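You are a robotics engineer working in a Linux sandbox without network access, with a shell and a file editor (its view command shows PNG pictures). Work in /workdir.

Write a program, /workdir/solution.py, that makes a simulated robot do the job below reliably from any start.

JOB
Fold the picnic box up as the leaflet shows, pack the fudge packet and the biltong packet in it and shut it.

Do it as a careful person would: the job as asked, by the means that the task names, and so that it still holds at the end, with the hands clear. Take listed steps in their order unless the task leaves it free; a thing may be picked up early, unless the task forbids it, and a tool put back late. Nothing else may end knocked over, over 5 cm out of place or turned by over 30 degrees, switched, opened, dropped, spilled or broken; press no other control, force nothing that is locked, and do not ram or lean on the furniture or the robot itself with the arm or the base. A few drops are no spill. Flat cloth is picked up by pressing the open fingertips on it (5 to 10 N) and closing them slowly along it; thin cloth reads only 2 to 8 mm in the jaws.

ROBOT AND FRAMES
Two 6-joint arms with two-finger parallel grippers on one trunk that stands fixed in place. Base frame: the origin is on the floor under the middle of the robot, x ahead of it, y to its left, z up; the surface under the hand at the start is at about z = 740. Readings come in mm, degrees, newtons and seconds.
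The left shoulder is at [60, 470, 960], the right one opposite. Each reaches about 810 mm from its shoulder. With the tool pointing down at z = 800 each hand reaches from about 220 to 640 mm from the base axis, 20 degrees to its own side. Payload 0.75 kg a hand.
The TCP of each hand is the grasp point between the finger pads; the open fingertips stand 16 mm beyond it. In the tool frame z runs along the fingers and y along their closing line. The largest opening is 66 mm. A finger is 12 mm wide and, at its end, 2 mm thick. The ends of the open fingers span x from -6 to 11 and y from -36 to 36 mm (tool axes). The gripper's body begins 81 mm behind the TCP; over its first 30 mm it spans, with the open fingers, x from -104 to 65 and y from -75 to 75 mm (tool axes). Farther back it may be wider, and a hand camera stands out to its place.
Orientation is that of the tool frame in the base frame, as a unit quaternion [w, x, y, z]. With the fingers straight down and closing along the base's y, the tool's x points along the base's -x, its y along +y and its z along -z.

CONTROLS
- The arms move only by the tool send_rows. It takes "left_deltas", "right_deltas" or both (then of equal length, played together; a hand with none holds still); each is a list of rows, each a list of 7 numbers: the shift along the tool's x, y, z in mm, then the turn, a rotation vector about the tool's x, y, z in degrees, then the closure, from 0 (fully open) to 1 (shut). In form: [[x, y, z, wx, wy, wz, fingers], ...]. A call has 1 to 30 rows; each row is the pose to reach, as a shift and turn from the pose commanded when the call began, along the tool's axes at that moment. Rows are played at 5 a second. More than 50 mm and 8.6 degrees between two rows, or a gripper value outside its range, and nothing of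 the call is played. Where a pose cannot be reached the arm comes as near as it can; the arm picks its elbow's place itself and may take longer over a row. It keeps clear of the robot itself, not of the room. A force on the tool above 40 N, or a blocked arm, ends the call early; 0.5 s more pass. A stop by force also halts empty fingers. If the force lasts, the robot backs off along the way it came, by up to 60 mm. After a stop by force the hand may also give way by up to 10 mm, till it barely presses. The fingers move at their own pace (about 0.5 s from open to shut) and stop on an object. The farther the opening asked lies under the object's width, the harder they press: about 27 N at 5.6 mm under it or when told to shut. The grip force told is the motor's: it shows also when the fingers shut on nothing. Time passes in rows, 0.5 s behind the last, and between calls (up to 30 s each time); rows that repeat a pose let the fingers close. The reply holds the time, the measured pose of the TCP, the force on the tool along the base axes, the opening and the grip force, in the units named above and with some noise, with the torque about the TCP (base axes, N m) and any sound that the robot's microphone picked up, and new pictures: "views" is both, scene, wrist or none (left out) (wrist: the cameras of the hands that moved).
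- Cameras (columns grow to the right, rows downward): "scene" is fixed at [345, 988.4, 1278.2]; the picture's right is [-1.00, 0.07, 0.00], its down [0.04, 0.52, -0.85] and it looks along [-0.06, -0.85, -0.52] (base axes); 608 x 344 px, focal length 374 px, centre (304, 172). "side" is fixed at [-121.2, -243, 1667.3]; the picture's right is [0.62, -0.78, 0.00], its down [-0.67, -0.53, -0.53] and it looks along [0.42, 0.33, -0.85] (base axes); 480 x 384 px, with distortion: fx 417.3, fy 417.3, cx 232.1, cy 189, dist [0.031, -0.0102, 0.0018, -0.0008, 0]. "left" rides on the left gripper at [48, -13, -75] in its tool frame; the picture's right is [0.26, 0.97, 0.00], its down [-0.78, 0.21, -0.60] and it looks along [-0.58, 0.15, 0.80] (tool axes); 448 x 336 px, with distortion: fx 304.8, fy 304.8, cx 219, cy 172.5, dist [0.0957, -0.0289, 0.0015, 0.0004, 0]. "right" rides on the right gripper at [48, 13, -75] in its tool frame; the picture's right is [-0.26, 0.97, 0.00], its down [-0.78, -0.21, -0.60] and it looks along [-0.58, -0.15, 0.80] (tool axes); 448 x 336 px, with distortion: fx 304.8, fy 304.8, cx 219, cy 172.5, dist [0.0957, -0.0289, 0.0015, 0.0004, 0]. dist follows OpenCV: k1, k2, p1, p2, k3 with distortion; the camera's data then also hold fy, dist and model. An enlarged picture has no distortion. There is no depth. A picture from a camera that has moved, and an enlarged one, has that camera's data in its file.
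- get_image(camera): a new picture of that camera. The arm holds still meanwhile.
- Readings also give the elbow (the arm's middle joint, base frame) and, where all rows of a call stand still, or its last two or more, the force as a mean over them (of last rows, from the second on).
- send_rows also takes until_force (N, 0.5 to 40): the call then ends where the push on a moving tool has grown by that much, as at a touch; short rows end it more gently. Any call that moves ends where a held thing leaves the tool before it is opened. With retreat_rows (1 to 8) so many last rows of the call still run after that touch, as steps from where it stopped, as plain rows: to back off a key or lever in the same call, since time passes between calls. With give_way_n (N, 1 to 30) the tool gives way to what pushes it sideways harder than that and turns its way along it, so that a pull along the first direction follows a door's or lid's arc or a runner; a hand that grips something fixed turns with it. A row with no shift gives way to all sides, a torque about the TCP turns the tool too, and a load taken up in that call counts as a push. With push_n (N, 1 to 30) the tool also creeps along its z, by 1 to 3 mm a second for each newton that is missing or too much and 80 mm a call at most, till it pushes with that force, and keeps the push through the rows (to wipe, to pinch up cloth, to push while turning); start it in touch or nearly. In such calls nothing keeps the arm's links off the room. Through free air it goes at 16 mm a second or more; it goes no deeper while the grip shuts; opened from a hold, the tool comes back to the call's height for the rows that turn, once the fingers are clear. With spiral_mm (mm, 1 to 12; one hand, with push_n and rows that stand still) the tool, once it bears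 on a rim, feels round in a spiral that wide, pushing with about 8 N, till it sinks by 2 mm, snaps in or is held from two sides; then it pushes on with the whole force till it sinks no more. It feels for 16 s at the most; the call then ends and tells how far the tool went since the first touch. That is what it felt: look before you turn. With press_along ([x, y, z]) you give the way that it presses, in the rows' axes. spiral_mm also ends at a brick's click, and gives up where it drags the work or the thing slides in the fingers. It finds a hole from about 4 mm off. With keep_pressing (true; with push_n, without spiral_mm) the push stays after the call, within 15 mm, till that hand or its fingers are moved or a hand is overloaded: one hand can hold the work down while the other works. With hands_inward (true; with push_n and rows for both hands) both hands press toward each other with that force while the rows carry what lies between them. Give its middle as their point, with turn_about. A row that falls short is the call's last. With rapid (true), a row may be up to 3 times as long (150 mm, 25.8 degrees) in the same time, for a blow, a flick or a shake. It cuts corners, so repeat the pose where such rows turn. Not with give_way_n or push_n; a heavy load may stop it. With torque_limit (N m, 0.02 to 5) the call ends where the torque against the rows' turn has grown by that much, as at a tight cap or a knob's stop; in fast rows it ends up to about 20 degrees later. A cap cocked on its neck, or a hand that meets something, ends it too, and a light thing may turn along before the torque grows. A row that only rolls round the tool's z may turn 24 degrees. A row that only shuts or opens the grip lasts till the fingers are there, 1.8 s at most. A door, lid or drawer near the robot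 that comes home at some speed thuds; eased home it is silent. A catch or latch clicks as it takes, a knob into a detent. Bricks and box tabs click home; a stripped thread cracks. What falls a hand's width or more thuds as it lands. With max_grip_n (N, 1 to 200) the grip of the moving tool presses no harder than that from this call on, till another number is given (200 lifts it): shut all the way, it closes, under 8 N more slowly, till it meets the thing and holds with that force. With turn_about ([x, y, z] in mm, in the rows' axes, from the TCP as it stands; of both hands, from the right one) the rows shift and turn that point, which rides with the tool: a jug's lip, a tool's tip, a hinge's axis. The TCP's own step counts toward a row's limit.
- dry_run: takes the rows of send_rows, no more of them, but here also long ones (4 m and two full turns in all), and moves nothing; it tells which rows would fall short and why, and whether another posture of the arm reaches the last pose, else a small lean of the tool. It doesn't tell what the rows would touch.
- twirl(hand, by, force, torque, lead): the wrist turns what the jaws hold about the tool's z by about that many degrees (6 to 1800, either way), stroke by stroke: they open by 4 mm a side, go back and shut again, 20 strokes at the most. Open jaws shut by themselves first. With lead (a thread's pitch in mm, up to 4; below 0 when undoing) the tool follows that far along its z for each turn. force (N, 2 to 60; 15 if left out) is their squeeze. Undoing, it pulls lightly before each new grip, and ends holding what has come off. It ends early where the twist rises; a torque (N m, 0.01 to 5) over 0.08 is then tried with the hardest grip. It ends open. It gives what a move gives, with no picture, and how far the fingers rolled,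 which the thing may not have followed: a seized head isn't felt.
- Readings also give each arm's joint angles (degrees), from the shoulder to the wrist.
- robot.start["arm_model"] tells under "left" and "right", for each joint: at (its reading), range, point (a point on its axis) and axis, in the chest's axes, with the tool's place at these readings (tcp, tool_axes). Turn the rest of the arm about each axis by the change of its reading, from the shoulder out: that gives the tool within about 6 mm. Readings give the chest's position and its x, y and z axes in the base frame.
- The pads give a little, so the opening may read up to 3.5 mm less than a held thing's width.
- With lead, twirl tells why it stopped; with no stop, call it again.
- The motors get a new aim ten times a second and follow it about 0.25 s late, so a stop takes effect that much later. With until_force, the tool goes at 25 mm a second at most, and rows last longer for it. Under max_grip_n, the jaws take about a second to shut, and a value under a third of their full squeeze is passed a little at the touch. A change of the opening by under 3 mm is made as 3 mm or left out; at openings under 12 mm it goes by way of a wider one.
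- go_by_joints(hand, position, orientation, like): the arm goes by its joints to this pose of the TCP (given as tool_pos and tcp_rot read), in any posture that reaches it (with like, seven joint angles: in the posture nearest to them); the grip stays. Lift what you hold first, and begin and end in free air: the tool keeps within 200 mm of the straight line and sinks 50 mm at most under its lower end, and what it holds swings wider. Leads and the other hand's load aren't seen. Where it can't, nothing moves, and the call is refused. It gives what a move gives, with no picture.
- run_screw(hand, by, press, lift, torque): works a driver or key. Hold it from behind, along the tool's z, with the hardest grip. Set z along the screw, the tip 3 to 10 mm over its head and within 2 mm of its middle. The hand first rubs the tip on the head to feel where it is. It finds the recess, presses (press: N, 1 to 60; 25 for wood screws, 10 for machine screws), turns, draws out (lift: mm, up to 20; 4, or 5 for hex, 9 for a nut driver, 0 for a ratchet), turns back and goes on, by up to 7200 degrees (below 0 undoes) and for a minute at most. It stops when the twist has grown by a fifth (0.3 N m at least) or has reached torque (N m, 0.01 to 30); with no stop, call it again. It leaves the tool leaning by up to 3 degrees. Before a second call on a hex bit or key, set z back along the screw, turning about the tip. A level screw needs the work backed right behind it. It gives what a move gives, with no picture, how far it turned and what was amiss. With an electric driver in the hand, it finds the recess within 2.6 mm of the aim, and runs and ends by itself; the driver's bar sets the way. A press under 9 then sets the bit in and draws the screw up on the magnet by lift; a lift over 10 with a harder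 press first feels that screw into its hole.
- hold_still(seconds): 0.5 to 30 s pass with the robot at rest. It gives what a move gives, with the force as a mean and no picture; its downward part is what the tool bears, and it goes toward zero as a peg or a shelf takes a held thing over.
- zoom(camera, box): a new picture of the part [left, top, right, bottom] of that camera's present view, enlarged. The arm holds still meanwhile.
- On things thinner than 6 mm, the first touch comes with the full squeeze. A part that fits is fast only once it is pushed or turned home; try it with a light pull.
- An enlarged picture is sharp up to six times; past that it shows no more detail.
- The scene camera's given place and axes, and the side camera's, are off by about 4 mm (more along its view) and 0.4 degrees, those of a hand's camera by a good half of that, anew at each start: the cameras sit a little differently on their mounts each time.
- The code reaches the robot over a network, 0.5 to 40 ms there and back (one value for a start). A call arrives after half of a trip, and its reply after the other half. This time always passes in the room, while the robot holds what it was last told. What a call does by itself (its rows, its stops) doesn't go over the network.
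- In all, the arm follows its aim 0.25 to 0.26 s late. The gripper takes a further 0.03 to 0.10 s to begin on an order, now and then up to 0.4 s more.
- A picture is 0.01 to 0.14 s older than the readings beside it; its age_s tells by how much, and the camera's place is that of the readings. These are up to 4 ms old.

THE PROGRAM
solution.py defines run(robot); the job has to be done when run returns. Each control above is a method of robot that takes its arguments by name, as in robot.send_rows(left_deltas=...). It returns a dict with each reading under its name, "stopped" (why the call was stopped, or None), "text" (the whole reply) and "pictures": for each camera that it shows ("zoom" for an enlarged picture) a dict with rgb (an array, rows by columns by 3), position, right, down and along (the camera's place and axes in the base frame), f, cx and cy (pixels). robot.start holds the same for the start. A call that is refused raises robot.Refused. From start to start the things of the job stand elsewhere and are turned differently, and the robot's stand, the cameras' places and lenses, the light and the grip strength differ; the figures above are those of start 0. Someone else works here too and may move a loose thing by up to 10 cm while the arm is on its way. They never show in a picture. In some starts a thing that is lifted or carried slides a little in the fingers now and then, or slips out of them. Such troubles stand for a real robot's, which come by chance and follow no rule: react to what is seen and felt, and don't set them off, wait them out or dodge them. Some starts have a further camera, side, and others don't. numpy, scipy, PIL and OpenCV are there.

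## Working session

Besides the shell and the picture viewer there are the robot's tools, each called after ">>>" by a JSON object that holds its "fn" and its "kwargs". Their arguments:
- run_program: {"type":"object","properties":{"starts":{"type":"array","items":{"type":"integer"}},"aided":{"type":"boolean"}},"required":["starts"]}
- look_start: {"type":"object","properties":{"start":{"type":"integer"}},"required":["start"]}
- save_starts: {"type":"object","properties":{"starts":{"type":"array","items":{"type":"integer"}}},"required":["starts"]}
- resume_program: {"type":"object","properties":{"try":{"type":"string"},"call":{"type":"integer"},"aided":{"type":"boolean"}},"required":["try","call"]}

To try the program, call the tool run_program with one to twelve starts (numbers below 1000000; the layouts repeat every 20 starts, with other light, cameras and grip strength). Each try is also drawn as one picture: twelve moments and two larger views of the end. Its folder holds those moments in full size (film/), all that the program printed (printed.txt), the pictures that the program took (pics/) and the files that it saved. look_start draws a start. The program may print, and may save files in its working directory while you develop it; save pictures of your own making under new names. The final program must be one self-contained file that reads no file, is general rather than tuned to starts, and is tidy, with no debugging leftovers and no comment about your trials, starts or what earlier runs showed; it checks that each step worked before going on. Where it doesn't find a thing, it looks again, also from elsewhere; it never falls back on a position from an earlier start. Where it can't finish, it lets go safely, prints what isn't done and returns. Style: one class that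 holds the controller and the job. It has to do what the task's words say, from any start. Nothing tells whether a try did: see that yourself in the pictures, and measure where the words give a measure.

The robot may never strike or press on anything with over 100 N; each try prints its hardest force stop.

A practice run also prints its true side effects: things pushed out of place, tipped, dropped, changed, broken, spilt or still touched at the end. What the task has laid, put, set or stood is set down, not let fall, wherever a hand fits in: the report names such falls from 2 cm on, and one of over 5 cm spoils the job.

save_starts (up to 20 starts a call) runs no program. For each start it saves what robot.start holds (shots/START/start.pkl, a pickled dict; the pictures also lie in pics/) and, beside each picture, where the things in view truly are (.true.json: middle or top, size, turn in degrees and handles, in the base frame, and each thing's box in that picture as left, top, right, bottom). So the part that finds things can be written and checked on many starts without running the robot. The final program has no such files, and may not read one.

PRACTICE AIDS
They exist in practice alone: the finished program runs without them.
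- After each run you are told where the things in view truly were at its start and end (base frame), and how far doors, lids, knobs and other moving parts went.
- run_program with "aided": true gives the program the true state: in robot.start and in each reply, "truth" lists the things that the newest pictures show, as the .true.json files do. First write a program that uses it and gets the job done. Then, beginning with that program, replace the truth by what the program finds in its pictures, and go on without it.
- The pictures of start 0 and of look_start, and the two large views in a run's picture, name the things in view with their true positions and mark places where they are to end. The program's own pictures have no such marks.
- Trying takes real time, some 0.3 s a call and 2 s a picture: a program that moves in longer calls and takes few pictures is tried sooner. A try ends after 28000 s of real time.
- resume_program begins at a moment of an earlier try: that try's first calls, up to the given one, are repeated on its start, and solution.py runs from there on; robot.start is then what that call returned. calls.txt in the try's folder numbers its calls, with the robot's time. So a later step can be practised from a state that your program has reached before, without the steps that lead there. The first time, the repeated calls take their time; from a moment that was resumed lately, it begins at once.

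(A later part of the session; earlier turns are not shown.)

```bash
cd /workdir; cat dev/lib.py dev/arm.py dev/prim.py
```

```text
import numpy as np, pickle, math
from scipy.spatial.transform import Rotation as Rot
np.set_printoptions(precision=1,suppress=True,linewidth=200)
H=('left','right')
def q2R(q): return Rot.from_quat([q[1],q[2],q[3],q[0]]).as_matrix()
def R2q(R):
    q=Rot.from_matrix(R).as_quat(); return [float(q[3]),float(q[0]),float(q[1]),float(q[2])]
def rv(v): return Rot.from_rotvec(np.radians(np.asarray(v,float))).as_matrix()
def lg(R): return np.degrees(Rot.from_matrix(R).as_rotvec())
def Rx(a): return rv([a,0,0])
def Ry(a): return rv([0,a,0])
def Rz(a): return rv([0,0,a])
DOWN=np.diag([-1.,1,-1])
def A(*a): return np.array(a,float)
class Ctl:
    def __init__(s,robot):
        s.robot=robot; s.r=robot.start; s.log=[]; RS=globals().get('RESUME'); s.RS=RS; s.two=None
        if RS and 'left_tool_pos' not in s.r: s.r=RS['r']
        s.cams=RS['cams'] if RS else {n:dict(p,shape=p['rgb'].shape) for n,p in robot.start['pictures'].items()}
        s.cmd={h:s.meas(h) for h in H}
        s.g={h:float(np.clip(1-s.r[h+'_finger_gap']/66,0,1)) for h in H}
        for h in H:
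            if s.r[h+'_grasp_force']>5: s.g[h]=1.0
        s.truth={}; s.call0=0
        if RS:
            s.cmd={h:(np.array(p),np.array(R)) for h,(p,R) in RS['cmd'].items()}; s.truth=RS['truth']; s.g=RS['g'] or s.g; s.call0=RS['call']
        s.note(robot.start); s.log[0].update(call0=s.call0,cams=s.cams)
        if RS: s.log[0].update(s.r,cmd=dict(s.cmd),two=RS['two'],g=dict(s.g),truth=[dict(t,name=k) for k,t in s.truth.items()])
    def note(s,r):
        if 'left_tool_pos' in r: s.r=r
        for t in r.get('truth',[]) or []: s.truth[t['name'].replace('picnic box ','')]=dict(t,t=r.get('time'))
        s.log.append(dict(r,wall=__import__("time").time()))
        return r
    def save(s): pickle.dump(s.log,open('log.pkl','wb'))
    def meas(s,h): return np.array(s.r[h+'_tool_pos'],float),q2R(s.r[h+'_tcp_rot'])
    def force(s,h): return np.array(s.r[h+'_force'],float)
    def play(s,paths,**kw):
        n=max(len(p) for p in paths.values())
        paths={h:list(p)+[p[-1]]*(n-len(p)) for h,p in paths.items()}
        views=kw.pop('views',None); fine={h:[] for h in paths}
        for i in range(n):
            prev={h:(p[i-1][:2] if i else s.cmd[h]) for h,p in paths.items()}
            m=max(max(1,math.ceil(np.linalg.norm(p[i][0]-prev[h][0])/47),math.ceil(np.linalg.norm(lg(prev[h][1].T@p[i][1]))/8.2)) for h,p in paths.items())
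            for h,p in paths.items():
                (p0,R0),(p1,R1,g)=prev[h],p[i]; fine[h]+=[(p0+(p1-p0)*j/m,R0@rv(lg(R0.T@R1)*j/m),g) for j in range(1,m+1)]
        paths=fine; n=len(next(iter(fine.values())))
        for k in range(0,n,30):
            args={}
            for h,p in paths.items():
                p0,R0=s.cmd[h]
                args[h+'_deltas']=[[float(x) for x in (*(R0.T@(q-p0)),*lg(R0.T@R),g)] for q,R,g in p[k:k+30]]
            if views and k+30>=n: args['views']=views
            r=s.note(s.robot.send_rows(**args,**kw))
            for h,p in paths.items():
                q,R,g=p[k:k+30][-1]; s.cmd[h]=(q,R); s.g[h]=g
            s.log[-1].update(cmd=dict(s.cmd),hands=list(paths),g=dict(s.g),two=s.two.state() if s.two else None)
            if r['stopped']:
                print('STOPPED',r['stopped'])
                for h in paths: s.cmd[h]=s.meas(h)
                break
        return r
    def line(s,h,wps,mm=30,deg=6,hold=0):
        p0,R0=s.cmd[h]; g=s.g[h]; out=[]
        for w in wps:
            p,R,g1=(list(w)+[None,None])[:3]
            p=p0 if p is None else np.asarray(p,float); R=R0 if R is None else R
            g1=g if g1 is None else g1
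            d=lg(R0.T@R)
            n=max(1,math.ceil(np.linalg.norm(p-p0)/mm),math.ceil(np.linalg.norm(d)/deg))
            out+=[(p0+(p-p0)*i/n,R0@rv(d*i/n),g1) for i in range(1,n+1)]
            p0,R0,g=p,R,g1
        return out+[out[-1]]*hold
    def go(s,h,p=None,R=None,g=None,mm=30,deg=6,hold=0,**kw):
        return s.play({h:s.line(h,[(p,R,g)],mm,deg,hold)},**kw)
    def both(s,l,r,mm=30,deg=6,hold=0,**kw):
        return s.play({'left':s.line('left',[l],mm,deg,hold),'right':s.line('right',[r],mm,deg,hold)},**kw)
    def st(s,h,tag=''):
        p,R=s.meas(h); c,C=s.cmd[h]
        print(f"{tag} t={s.r['time']:.1f} {h} p={p} cmd-p={c-p} rot={lg(C@R.T)} F={s.force(h)} gap={s.r[h+'_finger_gap']} gf={s.r[h+'_grasp_force']}")
    def pic(s,cam):
        r=s.note(s.robot.get_image(camera=cam)); return r['pictures'][cam]
    def zoom(s,cam,box):
        r=s.note(s.robot.zoom(camera=cam,box=[float(b) for b in box])); return r['pictures']['zoom']
    def zoom_at(s,cam,P,width):
        c=s.cams[cam] if cam in('scene','side') else s.pic(cam)
        d=np.asarray(P,float)-c['position']; z=d@c['along']
        u=c['cx']+c['f']*(d@c['right'])/z; v=c['cy']+c['f']*(d@c['down'])/z
        hh,ww=(c['shape'] if 'shape' in c else c['rgb'].shape)[:2]; w=width/2*c['f']/z; h=w*hh/ww
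        return s.zoom(cam,[max(0,u-w),max(0,v-h),min(ww,u+w),min(hh,v+h)])
    def angles(s):
        return {k:t['now'] for k,t in s.truth.items() if 'now' in t and t['t']==s.log[-1].get('time')}
FRIC=A(.3,.68,.3,.1,.2,.3)
KJ=A(60,265,227,60,45,10.4)*math.pi/180
CALS={18:{'left':[-0.92,0.3,0.54,2.97,0.72,2.5,7.82,-1.54,3.34],'right':[0.32,0.16,-0.12,-1.4,1.39,-0.76,3.86,3.73,-0.08]},
      12:{'left':[-0.97,-0.09,0.81,2.76,-0.12,-2.97,5.78,-2.93,2.96],'right':[-0.55,0.59,-0.46,0.96,2.76,-5.55,7.22,0.15,3.06]}}
def TIP(y=0): return A(2.5,y,16)
Z3=np.zeros(3)
class Hand:
    def __init__(s,c,h,cal):
        s.c,s.h=c,h; s.dq,s.sh=A(*cal[:6]),A(*cal[6:9]); s.dir=np.zeros(6); s.trim=A(0,-.2,.1,0,-.1,0)
        s.q=s.qm(); s.g=c.g[h]; s.load=np.zeros(6); s.F=np.zeros(3)
    def qm(s): return ik(s.h,*s.c.meas(s.h))
    def fk(s,q): p,R=fk(s.h,q+s.dq); return p+s.sh,R
    def ik(s,p,R):
        q=ik(s.h,p-s.sh,R)
        if q is None: raise ValueError(f'{s.h} unreachable {p}')
        q=q-s.dq
        if (q<LIM[:,0]+1).any() or (q>LIM[:,1]-1).any(): raise ValueError(f'{s.h} joint limit {q} at {p}')
        return q
    def pose(s): return s.fk(s.qm())
    def goal(s): return s.fk(s.q)
    def at(s,pt): p,R=s.pose(); return p+R@pt
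    def bend(s,q,F,pt):
        if not F.any(): return np.zeros(6)
        p,R,J,_,_=fk(s.h,q+s.dq,True)
        return J.T@np.r_[F,np.cross(R@pt,F)]/1000/KJ
    def line(s,wps,pt=Z3,mm=25,deg=6,dF=5):
        p0,R0=s.goal(); p0=p0+R0@pt; g=s.g; F0=s.F; out=[]
        for w in wps:
            p,R,g1,F=(list(w)+[None]*3)[:4]
            p=p0 if p is None else p; R=R0 if R is None else R; g=g if g1 is None else g1; F=F0 if F is None else A(*F)
            d=lg(R0.T@R); n=max(1,math.ceil(np.linalg.norm(p-p0)/mm),math.ceil(np.linalg.norm(d)/deg),math.ceil(np.linalg.norm(F-F0)/dF))
            for i in range(1,n+1):
                Ri=R0@rv(d*i/n); q=s.ik(p0+(p-p0)*i/n-Ri@pt,Ri); Fi=F0+(F-F0)*i/n
                out.append((q,g,Fi,s.bend(q,Fi,pt)))
            p0,R0,F0=p,R,F
        return out
    def joint(s,p,R,g=None,pt=Z3):
        q0,q1=s.q,s.ik(p-R@pt,R); n=1; g=s.g if g is None else g
        while True:
            P=[fk(s.h,q0+(q1-q0)*i/n) for i in range(n+1)]
            if all(np.linalg.norm(a[0]-b[0])<=33 and np.linalg.norm(lg(a[1].T@b[1]))<=6.2 for a,b in zip(P,P[1:])): break
            n+=1
        return [(q0+(q1-q0)*i/n,g,Z3,np.zeros(6)) for i in range(1,n+1)]
    def stay(s,g=None): return [(s.q,s.g if g is None else g,s.F,s.load)]
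    def rows(s,path):
        out=[]
        for q,g,F,load in path:
            s.dir=np.clip(s.dir+(q+load-s.q-s.load)/0.12,-1,1); s.q,s.g,s.F,s.load=q,g,F,load
            out.append((*fk(s.h,q+load+s.dir*FRIC+s.trim),g))
        return out
class Two:
    def __init__(s,c,cal):
        s.c=c; s.L=Hand(c,'left',cal['left']); s.R=Hand(c,'right',cal['right']); c.two=s
        if c.RS:
            for a in (s.L,s.R):
                q,g,d,t,F,l=c.RS['two'][a.h]; a.q,a.g,a.dir,a.trim,a.F,a.load=A(*q),g,A(*d),A(*t),A(*F),A(*l)
    def run(s,L=None,R=None,hold=0,**kw):
        r=s.c.play({a.h:a.rows(p+[p[-1]]*hold) for a,p in ((s.L,L),(s.R,R)) if p},**kw)
        for k in r:
            if 'reach' in k or 'short' in k or 'clear' in k: raise RuntimeError(f'{k} {r[k]}')
        if r['stopped']: raise RuntimeError(r['stopped'])
        return r
    def go(s,a,path,**kw): return s.run(**{a.h[0].upper():path},**kw)
    def settle(s,*hands,n=3,tol=1.2,rot=.5):
        for k in range(n):
            paths={}
            for a in hands:
                e=a.q-a.qm(); d=a.goal()[0]-a.pose()[0]
                if np.linalg.norm(d)>tol or np.linalg.norm(lg(a.goal()[1].T@a.pose()[1]))>rot:
                    step=np.where(np.abs(e)>0.08,e*.8,0)
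                    a.dir=np.where(step!=0,np.sign(step),a.dir); a.trim=np.clip(a.trim+step,-2,2)
                    paths[a.h[0].upper()]=a.stay()
            if not paths: break
            s.run(**paths)
    def state(s): return {a.h:(a.q.tolist(),a.g,a.dir.tolist(),a.trim.tolist(),a.F.tolist(),a.load.tolist()) for a in (s.L,s.R)}
class Scene:
    def __init__(s,c,T):
        s.c,s.T=c,T; s.upd()
    def upd(s):
        t=s.c.truth; s.B=A(*t['picnic box']['centre']); s.B[2]=740; yaw=t['picnic box']['yaw']
        ps=[(A(*t[n]['pivot']),v) for n,v in (('front wall',-91.5),('back wall',91.7)) if n in t and t[n]['t']==t['picnic box']['t']]
        if len(ps)==2:
            d=ps[1][0]-ps[0][0]; yaw=(yaw+np.degrees(np.arctan2(-d[0],d[1])))/2
        s.Q=Rz(yaw)
    def W(s,u,v,z): return s.B+s.Q@A(u,v,z)
    def inv(s,p): return s.Q.T@(p-s.B)
    def look(s,tag,cam='scene',at=(0,0,50),w=450):
        c=s.c; c.zoom_at(cam,s.W(*at),w); b=c.truth['picnic box']
        print(f"[{len(c.log)-1+c.call0}] {tag} t={c.r['time']}",' '.join(''.join(w[0] for w in k.split())+f':{v:.0f}' for k,v in c.angles().items() if abs(v)>0.5),b['centre'],b['yaw'],b['tilt'])
    def tip(s,a,pt,tag=''):
        p,R=a.goal(); print(f"   {tag} {a.h} tip {s.inv(a.at(pt))} goal {s.inv(p+R@pt)} F {s.c.force(a.h)} gap {s.c.r[a.h+'_finger_gap']}")
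    def tips(s,a,tag=''):
        g=s.c.r[a.h+'_finger_gap']
        print(f"   {tag} {a.h} +y {s.inv(a.at(TIP(g/2)))} -y {s.inv(a.at(TIP(-g/2)))} F {s.Q.T@s.c.force(a.h)} T {s.Q.T@A(*s.c.r[a.h+'_ft_torque'])*100} gap {g} gf {s.c.r[a.h+'_grasp_force']} dq {a.q-a.qm()}")
def tipzoom(c,h,pt,w=36):
    if globals().get('LOCAL'): a=getattr(c.two,h[0].upper()); c.zoom_at('scene',a.at(pt),w*3); return
    cam=c.cams[h]; Rm=np.array([[.26,.97,0],[-.78,.21,-.6],[-.58,.15,.8]] if h=='left' else [[-.26,.97,0],[-.78,-.21,-.6],[-.58,-.15,.8]])
    d=Rm@(pt-A(48,-13 if h=='left' else 13,-75)); u,v=219+304.8*d[0]/d[2],172.5+304.8*d[1]/d[2]; r=w/2*304.8/d[2]
    c.zoom(h,[u-r,v-r*.75,u+r,v+r*.75])
def upright(n,sign=1):
    # tool pointing down, +y finger (sign 1) on the side n
    z=A(0,0,-1); y=n*sign; return np.c_[np.cross(y,z),y,z]
def lean(n,a): return rv(np.cross(n,A(0,0,1))*a)   # turns n upward by a
def pinch(T,a,hp,n,Ln,sign,top,rest=0,grip=8,lk=None,N=22,steps=None):
    c=T.c; e=6.5; gap=min(66,Ln*math.cos(math.radians(rest))+e+9); foot=hp-n*e; foot[2]=742.8; R0=upright(n,sign); r0=-math.degrees(math.asin(2.8/gap))
    tip=lambda g:TIP(-sign*g/2)
    T.go(a,a.joint(foot+A(0,0,45),lean(n,r0)@R0,1-gap/66,tip(gap)))
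    T.go(a,a.line([(foot+A(0,0,6),)],tip(gap),10)); T.settle(a)
    T.go(a,a.line([(foot,),(None,None,None,(0,0,-N))],tip(gap),3))
    h=Ln*math.sin(math.radians(rest)); g=e+Ln*math.cos(math.radians(rest))
    P=a.line([(foot,None,1)],tip(g)); T.go(a,P*7,max_grip_n=grip); lk and lk('shut')
    for goal in steps or [top]:
        P=[]
        while rest<goal-1e-6:
            rest=min(goal,rest+3); b=math.radians(rest); x,z=e+Ln*math.cos(b),Ln*math.sin(b)-2.8; g=math.sqrt(x*x+z*z-h*h)
            Rn=lean(n,math.degrees(math.atan2(z,x)-math.atan2(h,g)))@R0; q=a.ik(foot-Rn@tip(g),Rn); P.append((q,1,a.F,a.bend(q,a.F,tip(g))))
        T.go(a,P); lk and lk(goal)
    g=c.r[a.h+'_finger_gap']; g1=min(66,g+5)
    T.go(a,a.line([(foot,None,1-g1/66)],tip(g1))*2,max_grip_n=200); T.go(a,a.line([(foot,None,None,Z3),(foot+A(0,0,8),)],tip(g1),dF=9))
    T.go(a,a.line([(foot+A(0,0,45),lean(n,8)@R0)],tip(g1),15,5))
def arcp(hp,n,a,r,H=0,V=0):
    b=math.radians(a); return (hp+n*(r*math.cos(b)+1.4*math.sin(b))+A(0,0,r*math.sin(b)-1.4*math.cos(b)),None,None,-H*n+A(0,0,V))
```

```bash
cd /workdir; cat dev/st1.py dev/e16.py dev/e18.py dev/states.py; cat dev/loc dev/mk dev/rs dev/show
```

```text
def sd(a): return math.sin(math.radians(a))
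def cd(a): return math.cos(math.radians(a))
class X:
    def __init__(s,c,cal):
        s.c=c; s.T=Two(c,cal); s.L,s.R=s.T.L,s.T.R; s.S=Scene(c,s.T)
    def W(s,*p): return s.S.W(*p)
    def look(s,tag,at=(0,0,40),w=400,cam='scene'): s.S.look(tag,cam,at,w); s.S.upd()
    def ang(s,n): return s.c.truth[n]['now']
    def go(s,a,wps,pt=Z3,mm=25,deg=6,dF=5,**kw): return s.T.go(a,a.line(wps,pt,mm,deg,dF),**kw)
    def hop(s,a,p,R,g,pt,z=830):
        p0,R0=a.goal(); p0=p0+R0@pt
        if p0[2]<z-3: s.go(a,[(A(p0[0],p0[1],z),None,None,Z3)],pt,dF=99)
        s.T.go(a,a.joint(A(p[0],p[1],max(z,p[2])),R,g,pt))
        if p[2]<z: s.go(a,[(p,)],pt,20)
    def hold(s,a,u,v,R,N=25,z=830,F=Z3):
        t=TIP(); s.hop(a,s.W(u,v,14),s.S.Q@R,1,t,z); s.go(a,[(s.W(u,v,2.8),),(None,None,None,F+A(0,0,-N))],t,5)
    def free(s,a,z=830):
        t=TIP(); s.go(a,[(None,None,None,Z3)],t,dF=10); p,R=a.goal(); p=p+R@t; s.go(a,[(A(p[0],p[1],z),)],t)
    def aside(s,a):
        k=1 if a.h=='left' else -1; s.free(a); R=a.goal()[1]; s.T.go(a,a.joint(A(350,s.S.B[1]+k*210,850),Rx(-k*20)@DOWN,None,TIP()))
    def track(s,a,pts,R,side):
        # pts: (point, gap, force[, R]) for the finger on that side of the hand
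        out=[]
        for p,g,F,*r in pts:
            R=r[0] if r else R; t=TIP(side*g/2); q=a.ik(p-R@t,R); F=A(*F); out.append((q,1-g/66,F,a.bend(q,F,t)))
        return out
    def off(s,a,o,n): return (a.at(o)-a.goal()[0]-a.goal()[1]@o)@n
    def wait(s,t): s.c.note(s.c.robot.hold_still(seconds=t))
    def side(s,k,presses=((145,10),)):
        name='right side' if k>0 else 'left side'; L,R=s.L,s.R; Q=s.S.Q; n=Q@A(k,0,0)
        s.hold(R,-60*k,0,Rx(35)@DOWN if k>0 else Rz(-15)@Rx(42)@Rz(15)@DOWN,F=3*n); hp=lambda:s.W(86.5*k,42,1.4); P=lambda b,r:arcp(hp(),n,b,r)[0]; N=lambda b:-n*sd(b)+A(0,0,cd(b))
        r,o,Rh=s.lift(L,P,n,53.2,-k,lambda:s.ang(name),G=58,roll=4); s.stroke(L,P,n,53.2,o,r,60)
        s.T.go(L,s.track(L,[(P(b,r),g,-H*n) for g,b,r,H in ((50,72,45,5),(42,85,42,4),(34,100,42,4),(26,112,42,4))],Rh,-k))
        for top,t in presses:
            s.T.go(L,s.track(L,[(P(b,43),22 if b<130 else 14,F*N(b)) for b,F in ((112,4),(122,4.5),(133,5),(139,6),(145,7),(150,11),(153,13)) if b<=top],Rh,-k))
            if t: s.wait(t)
            s.look(f'over {top} {t}',(60*k,0,40),300)
            s.T.go(L,s.track(L,[(P(b,43),g,F*N(b)) for b,g,F in ((135,22,3),(120,26,1),(105,34,0),(90,42,0),(75,50,0),(65,58,0))],Rh,-k))
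        s.go(L,[(P(65,43)+A(0,0,40),)],o); s.aside(L); s.free(R); s.look('rest',(60*k,0,40),300)
    def ear(s,a,ku,kv,tilt=20):
        name=f"{'right' if ku>0 else 'left'} {'back' if kv>0 else 'front'} ear"; Q=s.S.Q; sign=-ku*kv
        R=Q@Rx(-kv*tilt)@upright(A(ku,0,0),sign); R0=Q@Rx(-kv*tilt)@Ry(5*ku)@upright(A(ku,0,0),sign); P=lambda u,v,z:s.W(u*ku,v*kv,z); o=TIP(sign*22.5)
        s.hop(a,P(116,124,62),R0,1-45/66,o)
        s.go(a,[(P(116,124,15),),(P(88,126,15),),(P(75,122,15),),(P(64,113,16),),(P(57,100,18),R),(P(55,84,22),)],o,9)
        s.T.go(a,s.track(a,[(P(55,84,22),g,Z3) for g in (34,23,13,13)],R,sign)+s.track(a,[(P(u,v,24),g,Z3) for u,v,g in ((45,92,13),(48,100,13),(50,104,26),(51,105,40),(52,105,54),(52,105,66),(52,103,66),(51,97,66),(49,88,66),(48,78,66),(48,66,66),(50,54,66))],R,-sign))
        s.T.go(a,[(a.ik(P(87,54,24)-R@TIP(),R),g,Z3,np.zeros(6)) for g in (.2,.4,.6,.8,1,1,1)]); s.wait(2); s.look('flat',(70*ku,90*kv,30),260); print('   gap',s.c.r[a.h+'_finger_gap'],s.c.r[a.h+'_grasp_force'])
        s.T.go(a,a.stay(.6)+a.stay(.3)); s.go(a,[(P(87,54,90),)],TIP(),16); s.look(name)
    def ears(s):
        L,R=s.L,s.R
        s.hold(R,0,-20,Rx(32)@DOWN,20); s.ear(L,1,1); s.ear(L,-1,1); s.aside(L); s.aside(R)
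        s.hold(L,0,20,Rx(-32)@DOWN,20); s.ear(R,1,-1,32); s.ear(R,-1,-1,20); s.aside(R); s.free(L)
    def stroke(s,a,P,n,Ln,o,r,top,H=6):
        Z=A(0,0,1); e=P(r,Ln); h=min(e[2]-740,9); z=e[2]-740-h; out=P(0,Ln+8)
        s.go(a,[(out+Z*(z+3),),(out+Z*z,None,None,(0,0,-3 if z<.5 else 0))],o,5)
        s.go(a,[(e-Z*h,),(None,None,None,-H*n-2*Z)],o,3,dF=2)
        s.go(a,[(P(b,Ln)-Z*h,None,None,-H*n) for b in np.linspace(r+3,top,int((top-r)/6)+1)],o)
        print(f'   stroke from {r} to {top}: off {s.off(a,o,n):.1f} gf {s.c.r[a.h+"_grasp_force"]} tip',s.S.inv(a.at(o)))
    def lift(s,a,P,n,Ln,sign,rest,G=50,roll=5,H=6,top=40,need=6,pre=np.eye(3)):
        o=TIP(sign*G/2); R=pre@lean(n,-roll)@upright(n,sign); Z=A(0,0,1)
        s.hop(a,P(0,Ln+8)+Z*9,R,1-G/66,o)
        for k in range(6):
            r=rest()
            if r>=need: return r,o,R
            s.stroke(a,P,n,Ln,o,r,top,H)
            s.go(a,[(P(top*.6,Ln),None,None,-2*n),(P(top*.3,Ln+4),None,None,Z3),(P(0,Ln+10)+Z*10,)],o,8,dF=3); s.look('lift',s.S.inv(P(0,0)),260)
        raise RuntimeError('no lift')
    def precrease(s):
        L,R=s.L,s.R; Q=s.S.Q; n=Q@A(0,-1,0); Z=A(0,0,1)
        s.hold(L,0,-103,Rx(-45)@DOWN)
        P=lambda b,r:arcp(s.W(0,-144.5,1.4)+6.8*(n*cd(b/2)+Z*sd(b/2)),n,b,r)[0]
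        r0=s.lift(R,P,n,51.2,-1,lambda:s.ang('wall top')+s.ang('inner wall'),top=48,need=6,H=5)[0]
        U=lean(n,-40)@upright(n,-1); G=24; o=TIP(-G/2); h=P(r0,51.2)[2]-740; r1=51.2-.8*h
        s.go(R,[(P(0,66)+Z*12,U,1-G/66),(P(0,62)+Z*3,),(P(0,60)+Z,None,None,(0,0,-2))],o,8)
        s.go(R,[(P(0,r1)+Z,None,None,-4*n-Z)]+[(P(b,r),None,None,-3*n) for b,r in ((6,r1-1),(14,min(r1-2,44)),(24,41),(36,40),(50,40),(65,40),(80,40),(95,40))]+[(P(b,40),None,None,3*(-n*sd(b)+Z*cd(b))) for b in (110,125,140,150,160)],o,8,dF=2); s.look('pre',(0,-120,30),300)
        s.go(R,[(P(130,42),None,None,Z3),(P(95,45),),(P(70,60),),(P(70,60)+Z*30,)],o,15,dF=9); s.free(L); s.look('pre2',(0,-120,30),300)
    def front(s):
        L,R=s.L,s.R; Q=s.S.Q; n=Q@A(0,-1,0); Z=A(0,0,1); h0=s.W(0,-91.5,1.4); U=upright(n,-1); o=TIP(-33)
        s.hold(L,0,10,Rx(-35)@DOWN)
        P=lambda b,r:arcp(h0,n,b,r)[0]
        s.hop(R,P(0,85)+Z*70,lean(n,-45)@U,0,o); s.go(R,[(P(0,85)+Z*20,),(P(0,70)+Z*5,),(P(0,64)+Z*1.5,None,None,(0,0,-3))],o,8); s.look('ready',(0,-120,30),300)
        s.go(R,[(P(0,55)+Z*1.5,None,None,-4*n-Z)]+[(P(b,r),None,None,-4*n) for b,r in ((8,52),(16,50),(25,47),(35,45))],o,4); s.look('35',(0,-120,30),300)
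        s.go(R,[(P(b,44),None,None,-3.5*n) for b in (45,55,65,75,86)],o,6); s.look('86',(0,-90,30),300)
        D=lambda v,z:h0-n*v+Z*z; pts=[]
        for zo,vi,zi in ((42,46,82),(38,45,73),(35,43,65),(32,39,56),(30,35,48),(28,31,41),(28,27,36),(28,22,32),(28,17,29.5),(28,12,28)):
            vo=-3.5; pts.append((D(vo,zo),math.hypot(vi-vo,zi-zo),-4*n-Z*(zi<66)*3,lean(n,-math.degrees(math.atan2(zi-zo,vi-vo)))@U))
        for k in (0,5):
            s.T.go(R,s.track(R,pts[k:k+5],None,-1)); s.look('down',(0,-90,30),300); s.tips(R)
        s.go(R,[(D(3.4,20),U,None,-4*n)],TIP(),4); r=s.T.go(R,R.stay(1)*4); print(r['text']); s.look('pinch',(0,-90,30),300); s.tips(R)
        s.T.go(R,R.stay(.6)*2); s.go(R,[(None,None,None,Z3),(D(3.4,90),)],TIP()); s.look('front',(0,-90,30),300)
    def tips(s,a): s.S.tips(a)
    def drag(s,x,y,yaw,grips,N=12):
        t=TIP(); T=s.T; hands=[a for a,*_ in grips]; z=A(0,0,-N)
        for a,u,v,R in grips: s.hop(a,s.W(u,v,14),R,1,t)
        T.settle(*hands); T.run(**{a.h[0].upper():a.line([(s.W(u,v,2.8),),(None,None,None,z)],t,5) for a,u,v,R in grips})
        loc=[s.S.inv(a.at(t)) for a in hands]; B1,Q1=A(x,y,740),Rz(yaw); mu=.3
        for it in range(5):
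            now=[a.at(t) for a in hands]; end=[B1+Q1@p for p in loc]; err=max(np.linalg.norm((a-b)[:2]) for a,b in zip(now,end)); print('   drag',it,err,now)
            if err<3.5: break
            d0=now[0]-now[1]; d1=end[0]-end[1]; turn=math.degrees(math.atan2(d0[0]*d1[1]-d0[1]*d1[0],d0[:2]@d1[:2])); n=math.ceil(err/12)+1; P={}
            for a,p in zip(hands,now):
                m0,m1=sum(now)/2,sum(end)/2; way=[m0+(m1-m0)*f+Rz(turn*f)@(p-m0) for f in np.linspace(0,1,n+1)]; R=a.goal()[1]; P[a.h[0].upper()]=[]
                for p0,p1 in zip(way,way[1:]):
                    d=(p1-p0)*A(1,1,0); p1=A(p1[0],p1[1],742.8); P[a.h[0].upper()]+=s.track(a,[(p1,0,z+d/np.linalg.norm(d)*min(1,np.linalg.norm(d)*n/err*1.5)*mu*N)],R,1)
            T.run(**P); mu+=.08
        T.run(**{a.h[0].upper():s.track(a,[(A(*a.at(t)[:2],h),0,F) for h,F in ((742.8,z),(742.8,z/2),(744,Z3),(755,Z3),(785,Z3),(815,Z3))],a.goal()[1],1) for a in hands}); s.look('dragged',(0,50,0),700)
    def limit(s,a,R,g,pt,y,z=740):
        # nearest x that the point can take
        p0,R0=s.c.cmd[a.h]; lo,hi=170,290
        while hi-lo>2:
            x=(lo+hi)/2; rows=[[float(v) for v in (*(R0.T@(A(*P)-R@pt-p0)),*lg(R0.T@R),g)] for P in ((330,y,860),(330,y,z),(x,y,z))]
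            r=s.c.note(s.c.robot.dry_run(**{a.h+'_deltas':rows}))
            if any('short' in k for k in r): lo=x
            else: hi=x
        return hi
    def side2(s,k,top=145,t=10):
        name='right side' if k>0 else 'left side'; L,R=s.L,s.R; Q=s.S.Q; n=Q@A(k,0,0); Z=A(0,0,1)
        s.hold(R,-60*k,0,Rx(35)@DOWN if k>0 else Rz(-15)@Rx(42)@Rz(15)@DOWN,F=3*n); hp=lambda:s.W(86.5*k,15,1.4); P=lambda b,r:arcp(hp(),n,b,r)[0]; N=lambda b:-n*sd(b)+A(0,0,cd(b))
        o=A(8,0,16); Rh=Q@Rz(180)@DOWN
        s.hop(L,P(0,61)+Z*9,Rh,1,o)
        for i in range(4):
            r=s.ang(name)
            if r>6: break
            s.stroke(L,P,n,53.2,o,r,40); s.look('up',(86*k,15,20),200)
            s.go(L,[(P(24,53),None,None,-2*n),(P(12,57),None,None,Z3),(P(0,63)+Z*10,)],o,8,dF=3); s.look('lift',(86*k,15,20),200)
        else: raise RuntimeError('no lift')
        s.stroke(L,P,n,53.2,o,r,60); s.look('60',(86*k,15,20),200)
        s.go(L,[(P(b,r),None,None,-H*n) for b,r,H in ((72,45,5),(85,42,4),(100,42,4))]+[(P(b,43),None,None,F*N(b)) for b,F in ((112,4),(122,4.5),(133,5),(139,6),(145,7))],o)
        s.wait(t); s.look(f'over {top} {t}',(60*k,0,40),300)
        s.go(L,[(P(b,43),None,None,F*N(b)) for b,F in ((135,3),(120,1),(105,0),(90,0),(75,0),(65,0))]+[(P(65,43)+Z*40,)],o); s.aside(L); s.free(R); s.look('rest',(60*k,0,40),300)
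def main(c,robot):
    x=X(c,CALS[12]); L,R=x.L,x.R
    x.drag(372,95,3,[(L,0,120,Rx(-15)@DOWN),(R,0,-125,Rx(25)@DOWN)]); x.aside(L)
    x.side(1); x.side(-1); x.ears()
def main(c,robot):
    x=X(c,CALS[12]); L,R=x.L,x.R
    if globals().get('LOCAL'): VIEW.update(az=175,el=25)
    x.aside(R); x.precrease(); x.front()
EARS={'right side':67,'left side':67,'right back ear':95,'left back ear':95,'right front ear':95,'left front ear':95}
S1={'right side':86,'right back ear':-11,'right front ear':-11}
#!/usr/bin/env python3
# loc 'Sim args' files... : run main() on the local replica
import sys,time,traceback; sys.path.insert(0,'/workdir/dev')
from sim import *
exec(open("/workdir/dev/states.py").read())
for f in ('lib','kin','vis','arm'): exec(open(f'/workdir/dev/{f}.py').read())
t0=time.time(); rb=eval(f'Sim({sys.argv[1]})'); c=Ctl(rb); LOCAL=True; VIEW=dict(az=100,el=20)
for k in range(20): CALS[k]={h:[0]*9 for h in H}
Ctl.zoom_at=lambda s,cam,P,w:(s.note(rb.get_image('x')),rb.snap(str(len(s.log)-1),at=P,width=w,**VIEW))
for f in sys.argv[2:]: exec(open(f).read())
try: main(c,rb)
except Exception: traceback.print_exc(limit=-3)
finally:
    print(f'{time.time()-t0:.1f}s real, {rb.d.time:.0f}s sim, peak {rb.peak:.0f}',{'|'.join(k):float(v) for k,v in rb.hits.items() if any(w in k[0]+k[1] for w in ('rail','mount','cam','wrist','fore','upper','shelf','leaflet')) or ('finger' in k[0] and 'finger' in k[1] and k[0][0]!=k[1][0]) or ('packet' in k[0]+k[1] and 'table' not in k)}); print('near',getattr(rb,'near',0)); rb.save()
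#!/bin/bash
cd /workdir; cat dev/lib.py dev/kin.py dev/vis.py "$@" dev/tail.py > solution.py; python3 -m py_compile solution.py; date
#!/usr/bin/env python3
# rs RUN CALL files... : build solution.py for a resume from that call
import sys,pickle,subprocess
run,call=sys.argv[1],int(sys.argv[2])
L=pickle.load(open(f'/workdir/runs/{run}/log.pkl','rb'))
off=L[0].get('call0',0); i=call-off
k=max(j for j in range(i+1) if 'cmd' in L[j])
truth={}
for r in L[:i+1]:
    for t in r.get('truth',[]) or []: truth[t['name'].replace('picnic box ','')]=dict(t,t=r.get('time'))
cams={n:{k:(v.tolist() if hasattr(v,'tolist') else v) for k,v in p.items() if k!='rgb'}|{'shape':p['rgb'].shape if 'rgb' in p else p['shape']} for n,p in L[0]['cams'].items()} if 'cams' in L[0] else {n:{k:(v.tolist() if hasattr(v,'tolist') else v) for k,v in p.items() if k!='rgb'}|{'shape':p['rgb'].shape} for n,p in L[0]['pictures'].items()}
st={'call':call,'cmd':{h:[x.tolist() for x in v] for h,v in L[k]['cmd'].items()},'two':L[k].get('two'),'g':L[k].get('g'),'truth':truth,'cams':cams,
    'r':{a:b for a,b in L[k].items() if a not in('pictures','truth','cmd','text','two','cams','arm_model')}}
open('/workdir/dev/_st.py','w').write('RESUME='+repr(st).replace('array(','np.array(')+'\n')
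subprocess.run(['/workdir/dev/mk','dev/_st.py',*sys.argv[3:]])
#!/bin/bash
# show [cols] [scale] [first] : output and montage of the newest run
cd /workdir; rm -f dev/m.png; D=$(ls -d runs/* | tail -1); cat $D/out.txt; F=$(ls $D/pics/*.png | grep -v /000_ | tail -n +${3:-1}); [ -n "$F" ] && python3 dev/mont.py dev/m.png ${1:-3} ${2:-0.7} $F; date
```

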